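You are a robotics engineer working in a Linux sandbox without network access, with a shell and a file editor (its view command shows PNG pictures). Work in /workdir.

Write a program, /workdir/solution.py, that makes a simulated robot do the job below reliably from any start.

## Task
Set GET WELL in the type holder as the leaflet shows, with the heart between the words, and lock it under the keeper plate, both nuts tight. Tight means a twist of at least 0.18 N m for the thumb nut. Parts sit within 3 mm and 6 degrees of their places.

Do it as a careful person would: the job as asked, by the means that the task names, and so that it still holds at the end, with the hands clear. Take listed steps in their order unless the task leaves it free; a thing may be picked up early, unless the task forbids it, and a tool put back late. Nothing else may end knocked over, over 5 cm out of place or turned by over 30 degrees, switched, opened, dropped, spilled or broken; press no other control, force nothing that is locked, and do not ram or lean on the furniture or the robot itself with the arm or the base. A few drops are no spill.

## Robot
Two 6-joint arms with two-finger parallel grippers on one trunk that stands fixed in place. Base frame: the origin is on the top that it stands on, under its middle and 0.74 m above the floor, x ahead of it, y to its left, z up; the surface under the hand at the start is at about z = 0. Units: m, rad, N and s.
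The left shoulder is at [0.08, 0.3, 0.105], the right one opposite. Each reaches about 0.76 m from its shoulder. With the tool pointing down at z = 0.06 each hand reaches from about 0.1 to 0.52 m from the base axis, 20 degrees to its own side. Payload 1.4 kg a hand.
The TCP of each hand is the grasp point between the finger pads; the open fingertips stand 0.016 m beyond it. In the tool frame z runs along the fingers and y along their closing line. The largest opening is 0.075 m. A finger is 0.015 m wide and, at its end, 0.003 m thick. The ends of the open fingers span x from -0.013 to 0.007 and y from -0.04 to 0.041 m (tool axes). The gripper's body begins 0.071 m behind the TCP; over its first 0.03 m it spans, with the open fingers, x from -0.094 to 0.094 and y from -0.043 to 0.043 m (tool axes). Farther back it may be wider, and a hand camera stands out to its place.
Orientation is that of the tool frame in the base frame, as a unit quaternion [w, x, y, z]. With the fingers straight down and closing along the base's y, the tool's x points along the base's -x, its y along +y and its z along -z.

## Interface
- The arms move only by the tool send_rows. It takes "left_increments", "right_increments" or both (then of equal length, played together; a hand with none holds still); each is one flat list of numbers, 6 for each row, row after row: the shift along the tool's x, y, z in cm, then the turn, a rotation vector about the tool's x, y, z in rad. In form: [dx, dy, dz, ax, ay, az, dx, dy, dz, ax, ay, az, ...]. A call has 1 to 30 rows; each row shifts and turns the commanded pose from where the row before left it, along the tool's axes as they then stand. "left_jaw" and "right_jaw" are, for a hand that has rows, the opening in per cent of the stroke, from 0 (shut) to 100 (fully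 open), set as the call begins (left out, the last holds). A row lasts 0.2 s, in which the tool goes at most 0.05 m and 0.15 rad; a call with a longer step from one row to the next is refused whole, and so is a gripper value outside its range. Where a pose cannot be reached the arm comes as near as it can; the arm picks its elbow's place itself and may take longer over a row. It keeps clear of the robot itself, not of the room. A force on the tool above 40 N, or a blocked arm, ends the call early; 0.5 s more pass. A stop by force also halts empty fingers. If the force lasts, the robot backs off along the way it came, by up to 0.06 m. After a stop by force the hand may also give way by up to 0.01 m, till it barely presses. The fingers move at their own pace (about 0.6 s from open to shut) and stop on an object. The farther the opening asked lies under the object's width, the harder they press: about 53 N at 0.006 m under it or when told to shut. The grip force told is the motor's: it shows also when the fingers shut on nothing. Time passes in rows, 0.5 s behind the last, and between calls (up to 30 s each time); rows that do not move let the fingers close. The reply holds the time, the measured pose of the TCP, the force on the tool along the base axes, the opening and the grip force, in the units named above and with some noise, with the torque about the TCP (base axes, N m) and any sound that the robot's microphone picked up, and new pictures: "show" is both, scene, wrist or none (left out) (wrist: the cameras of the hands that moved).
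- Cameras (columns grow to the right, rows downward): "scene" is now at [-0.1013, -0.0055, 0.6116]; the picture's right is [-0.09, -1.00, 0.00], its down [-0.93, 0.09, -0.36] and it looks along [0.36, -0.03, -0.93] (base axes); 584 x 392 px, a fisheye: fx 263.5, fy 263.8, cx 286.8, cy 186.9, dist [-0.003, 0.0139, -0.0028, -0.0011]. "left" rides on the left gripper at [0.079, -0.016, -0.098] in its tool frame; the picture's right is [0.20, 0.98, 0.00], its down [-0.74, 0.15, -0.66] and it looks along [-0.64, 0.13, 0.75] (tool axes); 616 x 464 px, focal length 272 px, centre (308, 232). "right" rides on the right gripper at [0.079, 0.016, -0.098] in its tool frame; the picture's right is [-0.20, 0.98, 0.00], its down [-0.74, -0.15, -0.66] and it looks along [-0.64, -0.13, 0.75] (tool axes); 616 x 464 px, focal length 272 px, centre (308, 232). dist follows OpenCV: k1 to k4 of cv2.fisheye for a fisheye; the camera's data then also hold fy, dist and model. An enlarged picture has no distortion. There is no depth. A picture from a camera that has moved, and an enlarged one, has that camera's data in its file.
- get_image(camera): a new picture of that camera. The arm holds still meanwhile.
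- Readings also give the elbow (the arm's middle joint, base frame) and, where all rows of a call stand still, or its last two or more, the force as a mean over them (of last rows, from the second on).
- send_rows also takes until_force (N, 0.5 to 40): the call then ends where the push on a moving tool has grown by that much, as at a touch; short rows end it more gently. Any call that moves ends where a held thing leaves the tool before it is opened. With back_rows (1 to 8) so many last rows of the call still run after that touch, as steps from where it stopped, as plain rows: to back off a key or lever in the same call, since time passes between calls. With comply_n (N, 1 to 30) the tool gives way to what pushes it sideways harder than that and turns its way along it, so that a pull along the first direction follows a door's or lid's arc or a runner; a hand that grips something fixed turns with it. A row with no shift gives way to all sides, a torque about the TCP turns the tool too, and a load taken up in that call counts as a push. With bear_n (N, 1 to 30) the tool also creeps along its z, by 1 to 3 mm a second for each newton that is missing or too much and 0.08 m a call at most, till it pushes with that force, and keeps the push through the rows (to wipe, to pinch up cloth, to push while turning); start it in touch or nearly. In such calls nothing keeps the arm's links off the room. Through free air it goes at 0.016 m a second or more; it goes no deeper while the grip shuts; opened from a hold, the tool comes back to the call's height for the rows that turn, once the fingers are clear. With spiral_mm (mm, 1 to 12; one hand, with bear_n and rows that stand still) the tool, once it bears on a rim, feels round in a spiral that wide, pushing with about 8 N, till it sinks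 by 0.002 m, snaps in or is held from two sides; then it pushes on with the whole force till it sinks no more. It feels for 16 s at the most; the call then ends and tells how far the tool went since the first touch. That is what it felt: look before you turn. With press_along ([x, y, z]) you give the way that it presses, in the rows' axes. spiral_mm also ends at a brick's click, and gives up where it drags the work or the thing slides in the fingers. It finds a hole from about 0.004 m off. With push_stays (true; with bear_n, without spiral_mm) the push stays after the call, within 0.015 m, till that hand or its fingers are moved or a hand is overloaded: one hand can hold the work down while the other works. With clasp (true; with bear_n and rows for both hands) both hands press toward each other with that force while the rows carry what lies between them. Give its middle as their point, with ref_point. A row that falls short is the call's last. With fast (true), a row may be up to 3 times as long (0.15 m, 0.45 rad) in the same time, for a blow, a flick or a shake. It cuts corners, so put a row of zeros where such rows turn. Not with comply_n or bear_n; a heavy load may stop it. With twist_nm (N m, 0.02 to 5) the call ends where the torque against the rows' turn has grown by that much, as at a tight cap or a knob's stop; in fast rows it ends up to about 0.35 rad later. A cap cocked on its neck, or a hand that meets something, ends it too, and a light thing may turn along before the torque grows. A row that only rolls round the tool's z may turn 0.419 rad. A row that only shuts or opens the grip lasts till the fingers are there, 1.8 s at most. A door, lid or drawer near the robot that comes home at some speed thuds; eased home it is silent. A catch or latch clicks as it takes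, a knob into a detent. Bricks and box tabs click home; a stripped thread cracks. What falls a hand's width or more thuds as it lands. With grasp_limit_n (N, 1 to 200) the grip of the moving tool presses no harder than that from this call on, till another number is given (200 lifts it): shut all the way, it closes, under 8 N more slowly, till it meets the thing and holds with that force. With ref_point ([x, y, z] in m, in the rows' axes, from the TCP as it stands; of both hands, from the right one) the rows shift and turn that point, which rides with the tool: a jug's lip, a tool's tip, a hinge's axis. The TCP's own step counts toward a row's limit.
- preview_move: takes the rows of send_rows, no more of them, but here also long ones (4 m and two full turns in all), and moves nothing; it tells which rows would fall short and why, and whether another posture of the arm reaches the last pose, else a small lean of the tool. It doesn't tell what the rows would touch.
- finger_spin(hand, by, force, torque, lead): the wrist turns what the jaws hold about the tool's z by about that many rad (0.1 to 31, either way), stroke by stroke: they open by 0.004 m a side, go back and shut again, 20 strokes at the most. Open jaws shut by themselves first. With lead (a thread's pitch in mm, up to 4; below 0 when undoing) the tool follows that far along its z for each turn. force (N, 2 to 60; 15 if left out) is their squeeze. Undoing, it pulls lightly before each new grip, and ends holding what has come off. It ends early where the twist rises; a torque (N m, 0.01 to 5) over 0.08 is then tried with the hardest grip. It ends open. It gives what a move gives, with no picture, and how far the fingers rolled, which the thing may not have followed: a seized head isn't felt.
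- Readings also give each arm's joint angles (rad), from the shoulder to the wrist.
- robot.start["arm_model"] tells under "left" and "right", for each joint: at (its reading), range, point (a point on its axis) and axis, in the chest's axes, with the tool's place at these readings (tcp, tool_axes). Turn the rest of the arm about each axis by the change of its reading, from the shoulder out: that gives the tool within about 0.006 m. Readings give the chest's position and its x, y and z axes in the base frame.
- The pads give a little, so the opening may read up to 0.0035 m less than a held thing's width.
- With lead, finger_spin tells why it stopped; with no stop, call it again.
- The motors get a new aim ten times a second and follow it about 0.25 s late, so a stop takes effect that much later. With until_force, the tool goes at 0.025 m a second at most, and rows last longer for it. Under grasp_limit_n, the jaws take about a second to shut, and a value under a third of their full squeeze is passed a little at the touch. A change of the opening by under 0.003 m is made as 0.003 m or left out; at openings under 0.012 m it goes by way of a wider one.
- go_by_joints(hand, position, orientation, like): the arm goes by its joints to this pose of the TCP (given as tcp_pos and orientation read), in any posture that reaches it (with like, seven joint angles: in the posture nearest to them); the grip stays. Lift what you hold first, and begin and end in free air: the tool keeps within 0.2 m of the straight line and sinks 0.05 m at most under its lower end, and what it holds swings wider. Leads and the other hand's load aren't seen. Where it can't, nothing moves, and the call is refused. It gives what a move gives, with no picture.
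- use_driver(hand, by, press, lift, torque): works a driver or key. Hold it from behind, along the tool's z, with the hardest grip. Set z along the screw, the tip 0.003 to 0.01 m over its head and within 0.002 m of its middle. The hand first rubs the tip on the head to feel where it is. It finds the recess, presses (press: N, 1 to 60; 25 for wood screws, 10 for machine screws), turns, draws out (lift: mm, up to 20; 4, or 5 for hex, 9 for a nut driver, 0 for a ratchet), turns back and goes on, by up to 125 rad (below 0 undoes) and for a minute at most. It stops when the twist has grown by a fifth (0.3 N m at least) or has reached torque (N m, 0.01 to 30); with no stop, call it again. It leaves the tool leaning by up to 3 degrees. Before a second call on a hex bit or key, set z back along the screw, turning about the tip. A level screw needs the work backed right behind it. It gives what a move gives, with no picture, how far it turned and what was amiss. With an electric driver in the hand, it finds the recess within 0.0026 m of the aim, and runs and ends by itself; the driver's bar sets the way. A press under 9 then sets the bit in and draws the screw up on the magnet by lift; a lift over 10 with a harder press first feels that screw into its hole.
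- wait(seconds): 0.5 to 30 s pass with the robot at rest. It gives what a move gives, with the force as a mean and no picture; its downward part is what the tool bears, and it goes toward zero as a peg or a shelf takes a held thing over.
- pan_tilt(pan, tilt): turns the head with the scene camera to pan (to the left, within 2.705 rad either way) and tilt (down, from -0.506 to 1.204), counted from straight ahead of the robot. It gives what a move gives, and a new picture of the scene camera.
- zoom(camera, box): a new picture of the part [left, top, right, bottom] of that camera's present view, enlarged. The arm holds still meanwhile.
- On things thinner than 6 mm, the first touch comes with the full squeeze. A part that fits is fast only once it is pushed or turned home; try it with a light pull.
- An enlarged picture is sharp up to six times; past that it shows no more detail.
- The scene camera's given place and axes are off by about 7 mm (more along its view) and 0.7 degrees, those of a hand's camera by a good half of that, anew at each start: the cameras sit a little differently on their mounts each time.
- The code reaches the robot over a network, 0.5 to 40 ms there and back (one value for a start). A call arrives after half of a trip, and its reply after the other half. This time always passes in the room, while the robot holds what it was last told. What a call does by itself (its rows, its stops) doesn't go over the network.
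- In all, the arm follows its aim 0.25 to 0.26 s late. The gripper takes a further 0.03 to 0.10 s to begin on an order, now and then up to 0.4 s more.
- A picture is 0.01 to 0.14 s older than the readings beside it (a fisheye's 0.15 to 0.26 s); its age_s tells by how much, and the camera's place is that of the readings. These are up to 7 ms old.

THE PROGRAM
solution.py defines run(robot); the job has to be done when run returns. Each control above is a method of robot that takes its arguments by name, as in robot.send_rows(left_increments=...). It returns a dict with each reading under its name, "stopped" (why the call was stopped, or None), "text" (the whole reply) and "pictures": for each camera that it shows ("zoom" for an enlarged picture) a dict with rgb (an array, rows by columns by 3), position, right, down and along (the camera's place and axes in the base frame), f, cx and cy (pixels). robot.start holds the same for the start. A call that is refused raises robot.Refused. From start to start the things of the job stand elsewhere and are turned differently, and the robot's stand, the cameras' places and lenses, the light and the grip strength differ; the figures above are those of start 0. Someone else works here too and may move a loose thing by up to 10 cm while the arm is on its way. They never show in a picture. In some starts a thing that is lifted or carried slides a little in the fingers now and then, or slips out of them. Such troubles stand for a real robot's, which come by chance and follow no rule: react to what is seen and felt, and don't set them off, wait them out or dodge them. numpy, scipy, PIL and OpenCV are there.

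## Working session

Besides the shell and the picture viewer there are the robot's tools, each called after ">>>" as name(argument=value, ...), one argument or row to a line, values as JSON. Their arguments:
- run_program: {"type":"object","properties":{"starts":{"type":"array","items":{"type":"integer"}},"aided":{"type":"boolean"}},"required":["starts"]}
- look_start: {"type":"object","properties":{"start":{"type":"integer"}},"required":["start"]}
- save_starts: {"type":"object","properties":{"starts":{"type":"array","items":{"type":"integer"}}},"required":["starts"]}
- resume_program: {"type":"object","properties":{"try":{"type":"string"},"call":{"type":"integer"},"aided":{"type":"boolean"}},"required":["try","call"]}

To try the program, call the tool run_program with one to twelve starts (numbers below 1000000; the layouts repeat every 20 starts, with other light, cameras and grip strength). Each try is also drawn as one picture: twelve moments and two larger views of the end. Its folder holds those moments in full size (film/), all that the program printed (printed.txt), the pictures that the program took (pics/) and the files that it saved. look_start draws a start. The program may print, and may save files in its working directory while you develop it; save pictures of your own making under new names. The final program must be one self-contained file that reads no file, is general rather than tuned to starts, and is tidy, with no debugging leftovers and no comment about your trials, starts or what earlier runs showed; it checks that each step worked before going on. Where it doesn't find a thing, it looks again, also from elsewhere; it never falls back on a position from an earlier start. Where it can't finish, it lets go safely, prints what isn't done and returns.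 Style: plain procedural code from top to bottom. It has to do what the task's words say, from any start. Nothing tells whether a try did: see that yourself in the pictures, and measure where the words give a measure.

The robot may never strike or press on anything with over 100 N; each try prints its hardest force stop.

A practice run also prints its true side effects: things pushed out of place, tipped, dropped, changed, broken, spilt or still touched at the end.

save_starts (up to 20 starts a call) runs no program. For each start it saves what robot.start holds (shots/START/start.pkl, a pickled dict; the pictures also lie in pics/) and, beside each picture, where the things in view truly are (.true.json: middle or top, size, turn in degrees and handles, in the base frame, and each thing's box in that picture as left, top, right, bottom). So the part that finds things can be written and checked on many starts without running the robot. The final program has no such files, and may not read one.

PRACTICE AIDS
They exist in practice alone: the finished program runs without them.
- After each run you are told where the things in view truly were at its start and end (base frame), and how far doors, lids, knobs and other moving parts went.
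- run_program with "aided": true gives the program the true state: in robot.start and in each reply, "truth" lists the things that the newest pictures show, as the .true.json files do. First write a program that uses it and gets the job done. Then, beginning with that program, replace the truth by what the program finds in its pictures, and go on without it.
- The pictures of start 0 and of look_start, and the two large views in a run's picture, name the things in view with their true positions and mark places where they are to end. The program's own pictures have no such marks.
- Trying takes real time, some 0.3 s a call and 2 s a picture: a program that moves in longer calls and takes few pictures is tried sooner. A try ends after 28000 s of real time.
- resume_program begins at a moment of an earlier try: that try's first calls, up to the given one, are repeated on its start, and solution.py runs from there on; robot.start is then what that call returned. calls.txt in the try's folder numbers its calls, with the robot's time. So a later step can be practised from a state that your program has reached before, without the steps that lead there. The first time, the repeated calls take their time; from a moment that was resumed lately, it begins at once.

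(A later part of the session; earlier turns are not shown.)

```bash
cd /workdir && ls && wc -l src/*.py && cat src/a_geometry.py src/b_things.py
```

```text
__pycache__
build.sh
dev
mont.py
pics
runs
shots
solution.py
src
start0
tab.py
   94 src/a_geometry.py
  133 src/b_things.py
  250 src/c_vision.py
  172 src/d_find.py
  324 src/e_arm.py
  142 src/f_survey.py
  176 src/g_plan.py
  411 src/h_task.py
 1702 total
"""Sets GET, a heart and WELL in the type holder and locks the row under the keeper plate.

Lengths are in millimetres and angles in radians, in the base frame. A pose is a 4 x 4 matrix.
"""
import itertools

import cv2
import numpy as np
from scipy.optimize import least_squares
from scipy.spatial import ConvexHull
from scipy.spatial.transform import Rotation

# ---------------------------------------------------------------- poses

X, Y, Z = np.eye(3)
DEGREE = np.pi / 180


def turn(vector):
    """The pose that turns by a rotation vector."""
    pose = np.eye(4)
    pose[:3, :3] = cv2.Rodrigues(np.array(vector, float))[0]
    return pose


def shift(vector):
    """The pose that shifts by a vector."""
    pose = np.eye(4)
    pose[:3, 3] = vector
    return pose


def inverse(pose):
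    return np.linalg.inv(pose)


def length(vector):
    return np.linalg.norm(vector, axis=-1)


def unit(vector):
    return vector / np.maximum(length(vector), 1e-12)[..., None]


def wrap(value, period=2 * np.pi):
    return (value + period / 2) % period - period / 2


def apply(pose, points):
    return np.asarray(points, float) @ pose[:3, :3].T + pose[:3, 3]


def turn_of(pose):
    return Rotation.from_matrix(pose[:3, :3]).as_rotvec()


def heading(pose):
    return np.arctan2(pose[1, 0], pose[0, 0])


def tilt_of(pose):
    return np.arccos(np.clip(pose[2, 2], -1, 1))


def nudged(pose, step):
    """The pose shifted by step[:3] and turned about its own origin by step[3:], both along the base axes."""
    result = turn(step[3:]) @ pose
    result[:3, 3] = pose[:3, 3] + step[:3]
    return result


def difference(pose, origin):
    """The step that nudges origin into pose."""
    return np.r_[pose[:3, 3] - origin[:3, 3], turn_of(pose @ inverse(origin))]


def standing(x, y, z, angle):
    return shift([x, y, z]) @ turn(Z * angle)


def box(half_x, half_y, low, high):
    """The corners of a box that is centred on the z axis."""
    return np.array(list(itertools.product((-half_x, half_x), (-half_y, half_y), (low, high))), float)


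def drum(radius, low, high, sides=12):
    """The corners of a prism round the z axis."""
    angles = np.arange(sides) * 2 * np.pi / sides
    return np.array([(radius * np.cos(a), radius * np.sin(a), z) for a in angles for z in (low, high)])


DOWNWARD = turn(Y * np.pi)


# ---------------------------------------------------------------- the things of the job

ROW = ("G", "E", "T", "heart", "W", "E", "L", "L")
MAT_TOP, GRID = 6.0, 25.0
HOLDER_TOP, POCKET_PITCH, POCKET_DEPTH = 23.0, 19.6, 7.0
STUD_X, STUD_TOP = 104.0, 22.0
SHOULDER, BLOCK_TOP = 12.4, 24.4
PLATE_SEAT, PLATE_THICKNESS, REST_TOP = 5.0, 6.0, 15.0
NUT_HEIGHT, NUT_SEAT, NUT_TRAVEL = 18.0, PLATE_SEAT + PLATE_THICKNESS, 5.0
FINGERTIP = 16.0


def edge(start, end, face, other_face=None, step=1.5, trim=0.8):
    """Points of a straight edge, each with the edge's direction and the normals of the faces that meet there."""
    start, end = np.array(start, float), np.array(end, float)
    way, size = unit(end - start), length(end - start)
    points = start + np.linspace(trim, size - trim, max(2, int(size / step)))[:, None] * way
    rest = np.r_[way, face, face if other_face is None else other_face]
    return np.c_[points, np.tile(rest, (len(points), 1))]


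def rim(half_x, half_y, z, face, other_face=None, at=(0, 0), **spacing):
    """The edges of a level rectangle; a face is given by the outward and the upward part of its normal."""
    sides = []
    for out in (X, Y, -X, -Y):
        middle, half = np.r_[at, z] + out * [half_x, half_y, 0], np.cross(Z, out) * [half_x, half_y, 0]
        normals = [out * outward + Z * upward for outward, upward in (face, other_face or face)]
        sides.append(edge(middle - half, middle + half, *normals, **spacing))
    return np.vstack(sides)


def posts(half_x, half_y, low, high):
    """The upright edges of a box."""
    return np.vstack([edge((sx * half_x, sy * half_y, low), (sx * half_x, sy * half_y, high), sx * X, sy * Y)
                      for sx in (-1, 1) for sy in (-1, 1)])


def ring(radius, z, face, at=(0, 0), count=32):
    """The edge of a level circle."""
    angles = np.arange(count) * 2 * np.pi / count
    out = np.c_[np.cos(angles), np.sin(angles), 0 * angles]
    normals = out * face[0] + Z * face[1]
    return np.c_[np.r_[at, z] + radius * out, np.cross(Z, out), normals, normals]


def make_shape(edges, solids=(), cores=()):
    """edges show in pictures, solids hide other things, and cores hide the shape's own edges."""
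    return {"edges": np.vstack(edges), "solids": list(solids), "cores": list(cores)}


UP, SIDE, DOWN, BEVEL, UNDERCUT, INSIDE = (0, 1), (1, 0), (0, -1), (0.7, 0.7), (0.8, -0.6), (-1, 0)
POCKET_XS = (np.arange(len(ROW)) - (len(ROW) - 1) / 2) * POCKET_PITCH
STUD_XS = (-STUD_X, STUD_X)

# A block's origin is under its foot, and y points to the top of its letter.
BLOCK = make_shape(
    [rim(7.28, 8.26, BLOCK_TOP, UP, BEVEL), rim(8.03, 9.01, 23.67, SIDE, BEVEL), rim(8.03, 9.01, 12.25, SIDE),
     rim(7.72, 12.68, SHOULDER, UP, BEVEL), rim(8.06, 13.02, 12.1, SIDE, BEVEL), rim(8.06, 13.02, 1.66, SIDE, UNDERCUT),
     rim(7.0, 12.0, 0, DOWN, UNDERCUT), posts(8, 12.96, 1.66, 12), posts(8, 8.98, SHOULDER, 23.7)],
    [box(8.3, 13.3, 0.5, 12.7), box(8.3, 9.3, 12, 24.7)], [box(7.3, 12.3, 0.9, 11.8), box(7.4, 8.4, 5, 23.7)])

# The holder's origin is in its top face, x runs along the row and the red stripe lies at -y.
HOLDER = make_shape(
    [rim(124, 36, 0, UP, trim=6, step=2), rim(125, 37, -1, BEVEL, trim=6, step=2),
     rim(90, 1.95, 0, UP, at=(0, -32.45), step=2)]
    + [rim(9.08, 14.08, 0, UP, at=(x, 0), step=2) for x in POCKET_XS]
    + [rim(8.25, 13.28, -1.15, INSIDE, at=(x, 0), step=2, trim=2) for x in POCKET_XS]
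    + [ring(*circle, (x, 0)) for x in STUD_XS for circle in ((12, 3.5, BEVEL), (12, 0, (1, -0.2)))]
    + [ring(1.95, STUD_TOP, UP, (x, 0), 12) for x in STUD_XS],
    [box(125, 37, -17, 0)] + [drum(3.3, 0, STUD_TOP) + X * x for x in STUD_XS],
    [drum(radius, 0, top) + X * x for x in STUD_XS for radius, top in ((11.4, 3.4), (2.9, 20.5))])

# The plate's and a nut's origins are in their undersides.
PLATE = make_shape(
    [rim(118, 20, 5.55, UP, trim=7, step=2.5), rim(118, 20, 1, SIDE, trim=7, step=2.5),
     rim(78, 9.87, 5.55, UP, trim=2, step=2.5), rim(77.3, 9.5, 1.5, INSIDE, trim=2, step=2.5)]
    + [ring(3.44, 5.6, UP, (x, 0), 20) for x in STUD_XS],
    [box(118.5, 5.7, 0, 6) + Y * y for y in (-14.8, 14.8)] + [box(20.7, 20, 0, 6) + X * x for x in (-97.8, 97.8)],
    [box(116, 4.5, 1.5, 5.2) + Y * y for y in (-14.8, 14.8)])
NUT = make_shape(
    [ring(13.05, NUT_HEIGHT, UP, count=48), ring(14.05, 17, BEVEL, count=48), ring(14.05, 9, (1, -0.1), count=48),
     ring(3.73, NUT_HEIGHT, UP, count=40)],
    [drum(14.8, 8, NUT_HEIGHT), drum(8, 0, 9)], [drum(13, 9.5, 17.5)])


def finger_shape(gap):
    """Both fingers in the tool's frame: the outline that a hand camera sees when they are wide open, and their bulk."""
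    inner = [(4, 0, 16), (-6.15, 0, 16), (-17.25, 0, 4), (-25.7, 0, -8), (-34.1, 0, -20)]
    outer = [(5, 3.3, 11), (4.9, 5.7, -2), (5, 7.7, -13)]
    tip = [(6, -0.3, 16.5), (-7, -0.3, 16.5), (6, 3.2, 16.5), (-7, 3.2, 16.5)]
    waist = [(7, -0.3, -14), (-31, -0.3, -14), (6.5, 8.6, -14), (-31, 6, -14)]
    root = [(12, 2, -72), (-62, 2, -72), (12, 30, -52), (12, 22, -72), (-62, 16, -72)]
    edges, solids = [], []
    for side in (-1, 1):
        lines = [(np.array(line) + Y * gap / 2) * [1, side, 1] for line in (inner, outer, tip + waist, waist + root)]
        edges += [edge(start, end, X, -Z, step=1) for line in lines[:2] for start, end in zip(line, line[1:])]
        solids += lines[2:]
    return make_shape(edges, solids)


def sign_masks(step):
    """Pictures of the signs that a block may bear, as they lie on its face."""
    def arc(start, end):
        angles = np.linspace(start, end, 24) * DEGREE
        return np.c_[4.75 * np.cos(angles), 5.3 * np.sin(angles)]

    def bar(y, left, right):
        return [(left, y), (right, y)]

    def stem(x, top=5.1):
        return [(x, -5.1), (x, top)]

    strokes = {"E": [stem(-3.9), bar(5.2, -3.9, 3.8), bar(0, -3.9, 3.2), bar(-5.2, -3.9, 4.1)],
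               "F": [stem(-3.4), bar(5.2, -3.4, 3.8), bar(-0.6, -3.4, 3.6)],
               "L": [stem(-3.4), bar(-5.2, -3.4, 3.8)],
               "T": [stem(0), bar(5.2, -4.4, 4.4)],
               "W": [[(-5.6, 5.3), (-3, -5.3), (0, 5.3), (3, -5.3), (5.6, 5.3)]],
               "C": [arc(38, 322)],
               "G": [arc(40, 322), [(1.7, -0.7), (4.7, -0.7), (4.7, -3.6)]]}
    t = np.linspace(0, 2 * np.pi, 60)
    heart = 0.42 * np.c_[16 * np.sin(t) ** 3, 13 * np.cos(t) - 5 * np.cos(2 * t) - 2 * np.cos(3 * t) - np.cos(4 * t) + 2.5]
    masks = {}
    for name, lines in {**strokes, "heart": [heart]}.items():
        canvas = np.zeros((180, 160), np.uint8)
        lines = [np.round(np.array(line) * [10, -10] + [80, 90]).astype(np.int32) for line in lines]
        if name == "heart":
            cv2.fillPoly(canvas, lines, 255)
        else:
            cv2.polylines(canvas, lines, False, 255, 24)
        masks[name] = cv2.resize(canvas, (round(16 / step), round(18 / step)), interpolation=cv2.INTER_AREA) / 255
    return masks
```

```bash
cd /workdir && cat src/c_vision.py src/d_find.py
```

```text
# ---------------------------------------------------------------- pictures

def camera_pose(picture):
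    left, _, right = np.linalg.svd(np.c_[picture["right"], picture["down"], picture["along"]])
    pose = shift(1000 * np.array(picture["position"]))
    pose[:3, :3] = left @ right
    return pose


def make_view(picture):
    """A pinhole picture with its camera's pose, a smoothed copy for edges and its level of grain."""
    rgb = np.ascontiguousarray(picture["rgb"][..., :3], np.uint8)
    soft = cv2.GaussianBlur(np.sqrt(rgb.astype(np.float32) + 4), (0, 0), 0.7)
    grain = float(np.median(length(soft[::3, 1::2][:, :200] - soft[::3, ::2][:, :200])))
    return {"rgb": rgb, "soft": soft, "grain": max(0.06, grain), "f": float(picture["f"]),
            "centre": np.array([picture["cx"], picture["cy"]]) - 0.5, "pose": camera_pose(picture)}


def project(view, points):
    seen = apply(inverse(view["pose"]), points)
    return seen[..., :2] / np.maximum(seen[..., 2:], 1.0) * view["f"] + view["centre"]


def camera_rays(view, pixels):
    flat = (np.asarray(pixels, float) - view["centre"]) / view["f"]
    return np.concatenate([flat, np.ones_like(flat[..., :1])], -1)


def on_level(view, pixels, height):
    """Where the rays through the pixels meet a level plane."""
    rays = camera_rays(view, pixels) @ view["pose"][:3, :3].T
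    eye = view["pose"][:3, 3]
    return eye + rays * (height - eye[2]) / np.minimum(rays[..., 2:], -1e-3)


def in_picture(view, pixels, margin=4):
    rows, columns = view["rgb"].shape[:2]
    return ((pixels > margin) & (pixels < np.array([columns, rows]) - 1 - margin)).all(-1)


def sample(image, pixels):
    pixels = np.asarray(pixels, np.float32)
    return cv2.remap(image, pixels[..., 0], pixels[..., 1], cv2.INTER_LINEAR, borderMode=cv2.BORDER_REPLICATE)


def flat_picture(view, image, pose, half_x, half_y, step):
    """The image as it lies on the x-y plane of a pose, with x to the right and y upward."""
    x, y = np.meshgrid(np.arange(step / 2 - half_x, half_x, step), np.arange(half_y - step / 2, -half_y, -step))
    return sample(image, project(view, apply(pose, np.stack([x, y, 0 * x], -1))))


def outline_mask(view, solids):
    mask = np.zeros(view["rgb"].shape[:2], np.uint8)
    for corners in solids:
        hull = cv2.convexHull(np.round(8 * np.clip(project(view, corners), -4000, 4000)).astype(np.int32))
        cv2.fillConvexPoly(mask, hull, 1, shift=3)
    return mask > 0


def colours(view, blur=1.0):
    """Red, green and blue, smoothed and kept above zero."""
    return np.moveaxis(cv2.GaussianBlur(view["rgb"].astype(np.float32), (0, 0), blur) + 3, -1, 0)


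def mat_mask(view):
    red, green, blue = colours(view, 1.5)
    return (green > 1.16 * red) & (blue > 0.62 * green) & (blue < 1.08 * green)


def pieces(mask, least):
    """The pixels of each connected piece of a mask that has at least so many."""
    count, labels, stats, _ = cv2.connectedComponentsWithStats(mask.astype(np.uint8))
    return [np.argwhere(labels == k)[:, ::-1].astype(float) for k in range(1, count) if stats[k, 4] >= least]


# ---------------------------------------------------------------- the camera's pose from the mat's grid

def grid_lines(view):
    """Points on the mat's thin bright lines, and the lines' directions there."""
    scale = float(np.clip(0.6 + view["f"] / 600, 1.0, 2.6))
    size = 2 * round(2 * scale) + 1
    on_mat = cv2.erode(mat_mask(view).astype(np.uint8), np.ones((size, size), np.uint8), borderValue=0) > 0
    if on_mat.sum() < 2000:
        return np.zeros((0, 2)), np.zeros((0, 2))
    grey = cv2.GaussianBlur(np.log(view["rgb"].astype(np.float32).sum(2) + 20), (0, 0), scale)
    slope_y, slope_x = np.gradient(grey)
    xx, yy = (cv2.Sobel(grey, cv2.CV_32F, dx, dy, ksize=1) for dx, dy in ((2, 0), (0, 2)))
    xy = np.gradient(slope_x, axis=0)
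    even, odd = (cv2.GaussianBlur(part, (0, 0), 1.5 * scale) for part in (xx - yy, 2 * xy))
    angle, strength = 0.5 * np.arctan2(-odd, -even), np.hypot(even, odd)
    nx, ny = np.cos(angle), np.sin(angle)
    bend = xx * nx * nx + 2 * xy * nx * ny + yy * ny * ny
    offset = -(slope_x * nx + slope_y * ny) / np.minimum(bend, -1e-9)
    crest = on_mat & (np.abs(offset * nx) <= 0.5) & (np.abs(offset * ny) <= 0.5) & (-bend > 0.6 * strength)
    crest &= strength > 2 * np.percentile(strength[on_mat], 40)
    y, x = np.nonzero(crest)
    keep = slice(None, None, len(x) // 4000 + 1)
    return np.c_[x + (offset * nx)[crest], y + (offset * ny)[crest]][keep], np.c_[-ny[crest], nx[crest]][keep]


def grid_pose(view, guess):
    """The camera's pose in the grid's frame, true in x and y up to whole squares; None if the grid is unclear."""
    pixels, directions = grid_lines(view)
    if len(pixels) < 300:
        return None
    rays, axes = camera_rays(view, pixels), guess[:3, :3]
    planes = unit(np.cross(rays, np.c_[directions, np.zeros(len(rays))]))
    for width in (0.15, 0.1, 0.06, 0.04, 0.03, 0.03):
        normals = planes @ axes.T
        along = (np.abs(normals[:, 1]) < np.abs(normals[:, 0])).astype(int)
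        miss, slopes = normals[np.arange(len(along)), along], np.cross(normals, np.eye(3)[along])
        weighted = slopes.T / (1 + (miss / width) ** 2) ** 2
        axes = turn(np.linalg.solve(weighted @ slopes + np.eye(3), -weighted @ miss))[:3, :3] @ axes
    keep = (np.abs(miss) < 0.12) & (unit(rays @ axes.T)[:, 2] < -0.35)
    rays, across = rays[keep], 1 - along[keep]
    if np.bincount(across, minlength=2).min() < 80:
        return None
    each, ways = np.arange(len(rays)), rays @ axes.T
    spans = -ways[each, across] / ways[:, 2]
    heights = guess[2, 3] - MAT_TOP + np.arange(-20, 20, 0.5)
    waves = np.exp(2j * np.pi * np.outer(heights, spans) / GRID) * unit(ways)[:, 2] ** 2
    sums = np.array([waves[:, across == axis].sum(1) for axis in (0, 1)])
    best = np.abs(sums).sum(0).argmax()
    eye = np.r_[-np.angle(sums[:, best]) * GRID / (2 * np.pi), heights[best]]
    for width in (3, 2, 1, 0.7, 0.5, 0.3, 0.3, 0.3):
        ways = rays @ axes.T
        spans = -ways[each, across] / ways[:, 2]
        slopes = np.c_[np.eye(2)[across], spans] * (-eye[2] / ways[:, 2:])
        blur = length((slopes @ axes)[:, :2]) / 120
        miss = wrap(eye[across] + eye[2] * spans, GRID) / blur
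        slopes = np.c_[np.eye(2)[across], spans, np.cross(ways, slopes)] / blur[:, None]
        weighted = slopes.T / (1 + (miss / width) ** 2) ** 2
        step = np.linalg.solve(weighted @ slopes + 1e-6 * np.eye(6), -weighted @ miss)
        eye, axes = eye + step[:3], turn(step[3:])[:3, :3] @ axes
    spread = np.sqrt(np.diag(np.linalg.inv(weighted @ slopes + 1e-6 * np.eye(6))))
    pose = shift(eye + Z * MAT_TOP)
    pose[:3, :3] = axes
    clear = (np.abs(miss) < 0.4).mean() > 0.66 and spread[3:].max() < 0.01
    return pose if clear and length(difference(pose, guess)[3:]) < 15 * DEGREE else None


# ---------------------------------------------------------------- fitting a thing's edges to a picture

def placed(pose, edges):
    result = (edges.reshape(-1, 4, 3) @ pose[:3, :3].T).reshape(-1, 12)
    result[:, :3] += pose[:3, 3]
    return result


def hidden(view, points, solids):
    """Which points lie behind any of the convex solids."""
    result = np.zeros(len(points), bool)
    ways = unit(view["pose"][:3, 3] - points)
    for corners in solids:
        faces = ConvexHull(corners).equations
        rates = ways @ faces[:, :3].T
        meets = -(points @ faces[:, :3].T + faces[:, 3]) / np.where(np.abs(rates) < 1e-9, 1e-9, rates)
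        enter, leave = np.where(rates < 0, meets, -1e9).max(1), np.where(rates >= 0, meets, 1e9).min(1)
        result |= (enter < leave) & (leave > 0.3)
    return result


def visible_edges(view, shape, pose, others=()):
    edges = placed(pose, shape["edges"])
    ways = unit(view["pose"][:3, 3] - edges[:, :3])
    keep = np.maximum((ways * edges[:, 6:9]).sum(1), (ways * edges[:, 9:]).sum(1)) > 0.1
    keep &= in_picture(view, project(view, edges[:, :3]))
    keep[keep] = ~hidden(view, edges[keep, :3], [apply(pose, core) for core in shape["cores"]] + list(others))
    return shape["edges"][keep]


def nearest_edges(view, edges, width):
    """For each point of placed edges: the normal in the picture, the way to an edge there and that edge's weight."""
    pixels = project(view, edges[:, :3])
    along = unit(project(view, edges[:, :3] + 0.1 * edges[:, 3:6]) - pixels)
    normals = np.c_[-along[:, 1], along[:, 0]]
    offsets = np.arange(-int(3 * width) - 2.5, int(3 * width) + 2.6, 0.5)
    lines = pixels[:, None] + offsets[:, None] * normals[:, None]
    profiles = sum(sample(view["soft"], lines + k * along[:, None]) for k in range(-2, 3)) / 5
    steps = length(profiles[:, 2:] - profiles[:, :-2])
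    before, peak, after = steps[:, :-2], steps[:, 1:-1], steps[:, 2:]
    places = offsets[2:-2] + 0.25 * np.clip((before - after) / np.minimum(before - 2 * peak + after, -1e-6), -2, 2)
    strength = np.clip(np.where((peak > before) & (peak >= after), peak, 0) / view["grain"] - 1.1, 0, 4)
    best = (np.arange(len(edges)), (strength ** 0.7 * np.exp(-0.5 * (places / width) ** 2)).argmax(1))
    return normals, places[best], np.minimum(strength[best] / 2.5, 1)


def fit_edges(view, shape, pose, spread, reach=1.0, others=(), about=None):
    """Moves a shape from pose onto the edges within reach in the picture; gives its pose and how well it matches.

    spread tells how far the shape may lie from the pose `about` along and about each base axis.
    """
    about = pose if about is None else about
    firmness = np.diag(1 / np.square(spread, dtype=float))
    eye, axes = view["pose"][:3, 3], view["pose"][:3, :3]
    first = max(1.0, reach * view["f"] / length(pose[:3, 3] - eye))
    for count, width in enumerate(np.geomspace(first, 0.8, 8)):
        if count % 3 == 0:
            shown = visible_edges(view, shape, pose, others)
        if len(shown) < 12:
            return pose, 0.0
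        edges = placed(pose, shown)
        normals, miss, weights = nearest_edges(view, edges, width)
        seen = (edges[:, :3] - eye) @ axes
        slopes = np.c_[normals, -(normals * seen[:, :2]).sum(1) / seen[:, 2]] * view["f"] / seen[:, 2:] @ axes.T
        slopes = np.c_[slopes, np.cross(edges[:, :3] - pose[:3, 3], slopes)]
        weighted = slopes.T * weights / (1 + (miss / width) ** 2) ** 2 * min(1, 200 / len(miss)) / width ** 2
        pull = weighted @ miss + firmness @ difference(about, pose)
        pose = nudged(pose, np.linalg.solve(weighted @ slopes + firmness, pull))
    _, miss, weights = nearest_edges(view, placed(pose, shown), 1.0)
    return pose, float(np.mean(weights * np.exp(-0.5 * miss ** 2)))


def search_edges(view, shape, pose, spread, shifts, angles=(0,), others=(), tries=5):
    """Tries a shape at all the shifts and turns about z, fits the likeliest places and gives the best fit."""
    shown = visible_edges(view, shape, pose, others)
    if len(shown) < 12:
        return pose, 0.0
    shown = shown[::len(shown) // 300 + 1]
    gap = np.sort(length(shifts - shifts[0]))[1]
    size = int(0.5 * gap * view["f"] / length(pose[:3, 3] - view["pose"][:3, 3]) + 0.5) * 2 + 1
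    down, across = np.gradient(cv2.GaussianBlur(view["soft"], (0, 0), 1.0), axis=(0, 1))
    maps = []
    for angle in np.arange(8) * np.pi / 8:
        ahead = length(across * np.cos(angle) + down * np.sin(angle))
        aside = length(down * np.cos(angle) - across * np.sin(angle))
        strength = np.tanh(np.maximum(ahead - 1.5 * aside, 0) / (2 * view["grain"])).astype(np.float32)
        maps.append(cv2.blur(cv2.dilate(strength, np.ones((size, size), np.uint8)), (size, size)))
    maps = np.pad(maps, ((0, 0), (1, 1), (1, 1)), constant_values=0.25)
    scores = []
    for angle in angles:
        edges = placed(nudged(pose, np.r_[0, 0, 0, Z * angle]), shown)
        along = project(view, edges[:, :3] + 0.1 * edges[:, 3:6]) - project(view, edges[:, :3])
        kinds = np.round(np.arctan2(along[:, 0], -along[:, 1]) * 8 / np.pi).astype(int) % 8
        pixels = np.clip(project(view, edges[:, :3] + shifts[:, None]) + 1.5, 0, np.array(maps.shape[:0:-1]) - 1)
        scores.append(maps[kinds, pixels[..., 1].astype(int), pixels[..., 0].astype(int)].mean(1))
    scores, fits = np.array(scores), []
    for _ in range(tries):
        angle, place = np.unravel_index(scores.argmax(), scores.shape)
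        start = nudged(pose, np.r_[shifts[place], Z * angles[angle]])
        fits.append(fit_edges(view, shape, start, spread, 0.7 * gap, others, pose))
        scores[:, length(shifts - shifts[place]) < 1.6 * gap] = 0
    return max(fits, key=lambda fit: fit[1])


def lattice(gap, *reaches):
    """Shifts a gap apart, within a reach along each of x, y and z."""
    return np.array(list(itertools.product(*[np.arange(-(r // gap), r // gap + 1) * gap for r in reaches])), float)


# ---------------------------------------------------------------- finding the things in a picture

def resting_turns():
    """The ways in which a block may rest: upright, leaning on the mat's edge, or fallen over."""
    groups = [[np.eye(4)]]
    groups.append([turn(tilt * DEGREE * np.array([np.cos(a), np.sin(a), 0]))
                   for tilt in (14, 28) for a in np.arange(6) * np.pi / 6])
    groups.append([turn(Y * np.pi / 2)])
    groups.append([turn(X * np.pi / 2), turn(X * 107 * DEGREE)])
    groups.append([turn(X * np.pi)])
    spins = np.array([turn(Z * a) for a in np.arange(0, 360, 4) * DEGREE])
    return [(spins[:, None] @ np.array(group)).reshape(-1, 4, 4) for group in groups]


RESTING_TURNS = resting_turns()
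BLOCK_CORNERS = np.vstack([box(8, 13, 1, 12.2), box(7.9, 8.9, 24, 24)[::2]])
NUT_CORNERS = np.vstack([drum(14, 9, NUT_HEIGHT, 24), drum(8, 0, 9)])
BLOCK_MIDDLE = Z * 12
SIGN_STEP, MAP_STEP = 0.4, 2.0
SIGNS = sign_masks(SIGN_STEP)


def brass_mask(view):
    red, green, blue = colours(view)
    yellow = np.log(np.maximum(green, 0.75 * red) / blue)
    return (yellow > np.clip(np.median(yellow), 0, 0.3) + 0.33) & (red > 0.6 * green)


def brass_pieces(view):
    """The pixels of each patch of brass that is about as large as a block."""
    found = []
    scale = view["f"] / view["pose"][2, 3]
    size = np.ones((max(2, round(0.6 * scale)),) * 2, np.uint8)
    mask = cv2.morphologyEx(brass_mask(view).astype(np.uint8), cv2.MORPH_OPEN, size)
    for pixels in pieces(cv2.morphologyEx(mask, cv2.MORPH_CLOSE, np.ones((round(1.5 * scale),) * 2, np.uint8)), 40):
        spot = on_level(view, pixels.mean(0), 17)
        width = max(cv2.minAreaRect(pixels.astype(np.float32))[1]) * length(spot - view["pose"][:3, 3]) / view["f"]
        if 16 < width < 50 and in_picture(view, pixels, 0).all():
            found.append(pixels)
    return found


def outline_guesses(view, pixels, turns, count):
    """The block poses, out of the given turns, whose outlines are most like a patch of pixels."""
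    ways = np.c_[np.cos(np.arange(24) * np.pi / 12), np.sin(np.arange(24) * np.pi / 12)]
    corners = (BLOCK_CORNERS - BLOCK_MIDDLE) @ turns[:, :3, :3].transpose(0, 2, 1)
    heights, middle = MAT_TOP / 2 + 1 - corners[..., 2].min(1, keepdims=True), pixels.mean(0, keepdims=True)
    outlines = (project(view, corners + on_level(view, middle, heights)[:, None]) @ ways.T).max(1)
    miss = (pixels @ ways.T).max(0) - outlines
    offsets = miss @ ways / 12
    errors = (miss - offsets @ ways.T).std(1)
    poses = turns.copy()
    poses[:, :3, 3] = on_level(view, middle + offsets, heights) - turns[:, :3, :3] @ BLOCK_MIDDLE
    guesses = []
    for _ in range(count):
        guesses.append(poses[errors.argmin()])
        alike = (np.abs(poses[:, :3, 0] @ guesses[-1][:3, 0]) > 0.97) & (poses[:, :3, 2] @ guesses[-1][:3, 2] > 0.97)
        errors[alike] = np.inf
    return guesses


def read_sign(view, pose):
    """The sign on a block's face, how well it matches, and the block's pose turned to the sign's top."""
    face = pose @ shift(Z * (BLOCK_TOP + 0.4))
    if unit(view["pose"][:3, 3] - face[:3, 3]) @ face[:3, 2] < 0.3:
        return None, 0.0, pose
    green = np.log(colours(view, 0.6)[1])
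    darkness = -flat_picture(view, green, face, 8, 9, SIGN_STEP)
    blur = max(1.0, 0.9 * length(face[:3, 3] - view["pose"][:3, 3]) / view["f"] / SIGN_STEP)
    matches = []
    for name, mask in SIGNS.items():
        pattern = cv2.GaussianBlur(mask.astype(np.float32), (0, 0), blur)[3:-3, 2:-2]
        for half_turns in (0, 1):
            match = cv2.matchTemplate(darkness, np.rot90(pattern, 2 * half_turns).copy(), cv2.TM_CCOEFF_NORMED).max()
            matches.append((float(match), name, half_turns))
    match, name, half_turns = max(matches)
    return (name, match, pose @ turn(Z * np.pi * half_turns)) if match > 0.62 else (None, 0.0, pose)


def overlap(view, pixels, corners):
    """How much of a patch and of the outline of some corners is common to both."""
    patch, outline = np.zeros(view["rgb"].shape[:2], np.uint8), outline_mask(view, [corners])
    cv2.fillConvexPoly(patch, cv2.convexHull(pixels.astype(np.int32)), 1)
    return (outline & (patch > 0)).sum() / (outline | (patch > 0)).sum()


def fit_block(view, pixels, others=()):
    """The block that a patch of brass shows, in whatever way it rests."""
    fits = []
    for turns, count, sway, bonus in zip(RESTING_TURNS, (2, 5, 2, 2, 2), (0.015, 0.15, 0.05, 0.08, 0.03), (0.06, 0, 0, 0, 0)):
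        for guess in outline_guesses(view, pixels, turns, count):
            pose, score = fit_edges(view, BLOCK, guess, [4, 4, 3, sway, sway, 0.15], 1.3, others)
            sign, match, pose = read_sign(view, pose)
            merit = score + overlap(view, pixels, apply(pose, BLOCK_CORNERS)) + 0.4 * match + bonus
            fits.append({"kind": "block", "pose": pose, "sign": sign, "match": match, "merit": merit})
        if max(fit["merit"] for fit in fits) > 2.0:
            break
    return max(fits, key=lambda fit: fit["merit"])


def dark_pieces(view, others=()):
    """The pixels of each dark grey patch that is about as large as a nut."""
    red, green, blue = colours(view, 1.5)
    scale = view["f"] / view["pose"][2, 3]
    grey = (green < 1.16 * red) & (blue < 1.5 * red) & (red < 1.35 * blue) & ~outline_mask(view, others)
    found = []
    for limit in (60, 105):
        size = np.ones((max(3, round(3 * scale)),) * 2, np.uint8)
        for pixels in pieces(cv2.morphologyEx((grey & (green < limit)).astype(np.uint8), cv2.MORPH_OPEN, size), 40):
            seen = unit(camera_rays(view, pixels.mean(0)))[2]
            distance = length(on_level(view, pixels.mean(0), 17) - view["pose"][:3, 3]) * seen ** 1.5
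            widths = np.array(cv2.minAreaRect(pixels.astype(np.float32))[1]) * distance / view["f"]
            if widths.min() > 16 and 24 < widths.max() < 44 and in_picture(view, pixels, 0).all():
                found.append(pixels)
    return found


def fit_nut(view, pixels, others=()):
    """The nut that a dark patch shows."""
    guess = shift(on_level(view, pixels.mean(0), 17) - Z * 13)
    pose, score = search_edges(view, NUT, guess, [5, 5, 4, 0.02, 0.02, 1e-3], lattice(1.5, 6, 6, 0), (0,), others, 3)
    merit = score + 2 * overlap(view, pixels, apply(pose, NUT_CORNERS)) - 0.7
    return {"kind": "nut", "pose": pose, "sign": None, "match": 0.0, "merit": merit}


def things_in(view, others=(), near=None):
    """The blocks and nuts that a picture shows, all or those about a point."""
    patches = [(fit_block, pixels) for pixels in brass_pieces(view)]
    patches += [(fit_nut, pixels) for pixels in dark_pieces(view, others)]
    fits = [fit(view, pixels, others) for fit, pixels in patches
            if near is None or length(on_level(view, pixels.mean(0), near[2]) - near) < 40]
    return [fit for fit in fits if fit["merit"] > 1.3 and abs(fit["pose"][2, 3] - 15) < 35]


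def top_view(views, level):
    """The pictures joined into one of a level plane, as a camera would see it from far above."""
    top = {"f": 1e5 / MAP_STEP, "centre": np.array([279.5, 159.5]),
           "pose": standing(280, -140, 1e5 + level, np.pi / 2) @ DOWNWARD, "rgb": np.zeros((320, 560, 3), np.uint8)}
    points = on_level(top, np.dstack(np.meshgrid(np.arange(560), np.arange(320))), level)
    best = np.ones(points.shape[:2])
    for view in views:
        pixels = project(view, points)
        off_centre = np.abs(2 * pixels / view["rgb"].shape[1::-1] - 1).max(-1)
        top["rgb"][off_centre < best] = sample(view["rgb"], pixels)[off_centre < best]
        best = np.minimum(best, off_centre)
    return top


def find_bar(top, mask, level, size, widest):
    """The pose of the long piece of a mask that is nearest to a size, or None."""
    bars = []
    for pixels in pieces(cv2.morphologyEx(mask.astype(np.uint8), cv2.MORPH_CLOSE, np.ones((3, 3), np.uint8)), 60):
        middle, sides, angle = cv2.minAreaRect(on_level(top, pixels, level)[:, :2].astype(np.float32))
        angle = angle * DEGREE + (np.pi / 2 if sides[1] > sides[0] else 0)
        if abs(max(sides) - size) < 0.25 * size and min(sides) < widest:
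            bars.append((abs(max(sides) - size), standing(*middle, level, angle)))
    return min(bars, key=lambda bar: bar[0])[1] if bars else None


def find_holder_and_plate(views):
    """Where the scene's pictures show the holder, by its red stripe, and the blue plate, as far as they show them."""
    top = top_view(views, HOLDER_TOP)
    red, green, blue = colours(top, 0.5)
    stripe = find_bar(top, (red > 1.45 * green) & (red > 1.35 * blue), HOLDER_TOP, 180, 14)
    plate = find_bar(top, (blue > 1.5 * red) & (blue > 1.25 * green), REST_TOP + PLATE_THICKNESS, 236, 65)
    found = {} if plate is None else {"plate": plate @ shift(-Z * PLATE_THICKNESS)}
    if stripe is not None:
        mat, sides = mat_mask(top).astype(np.float32), [stripe @ turn(Z * angle) @ shift(Y * 32.5) for angle in (0, np.pi)]
        found["holder"] = min(sides, key=lambda side: flat_picture(top, mat, side, 110, 14, MAP_STEP).mean())
    return found
```

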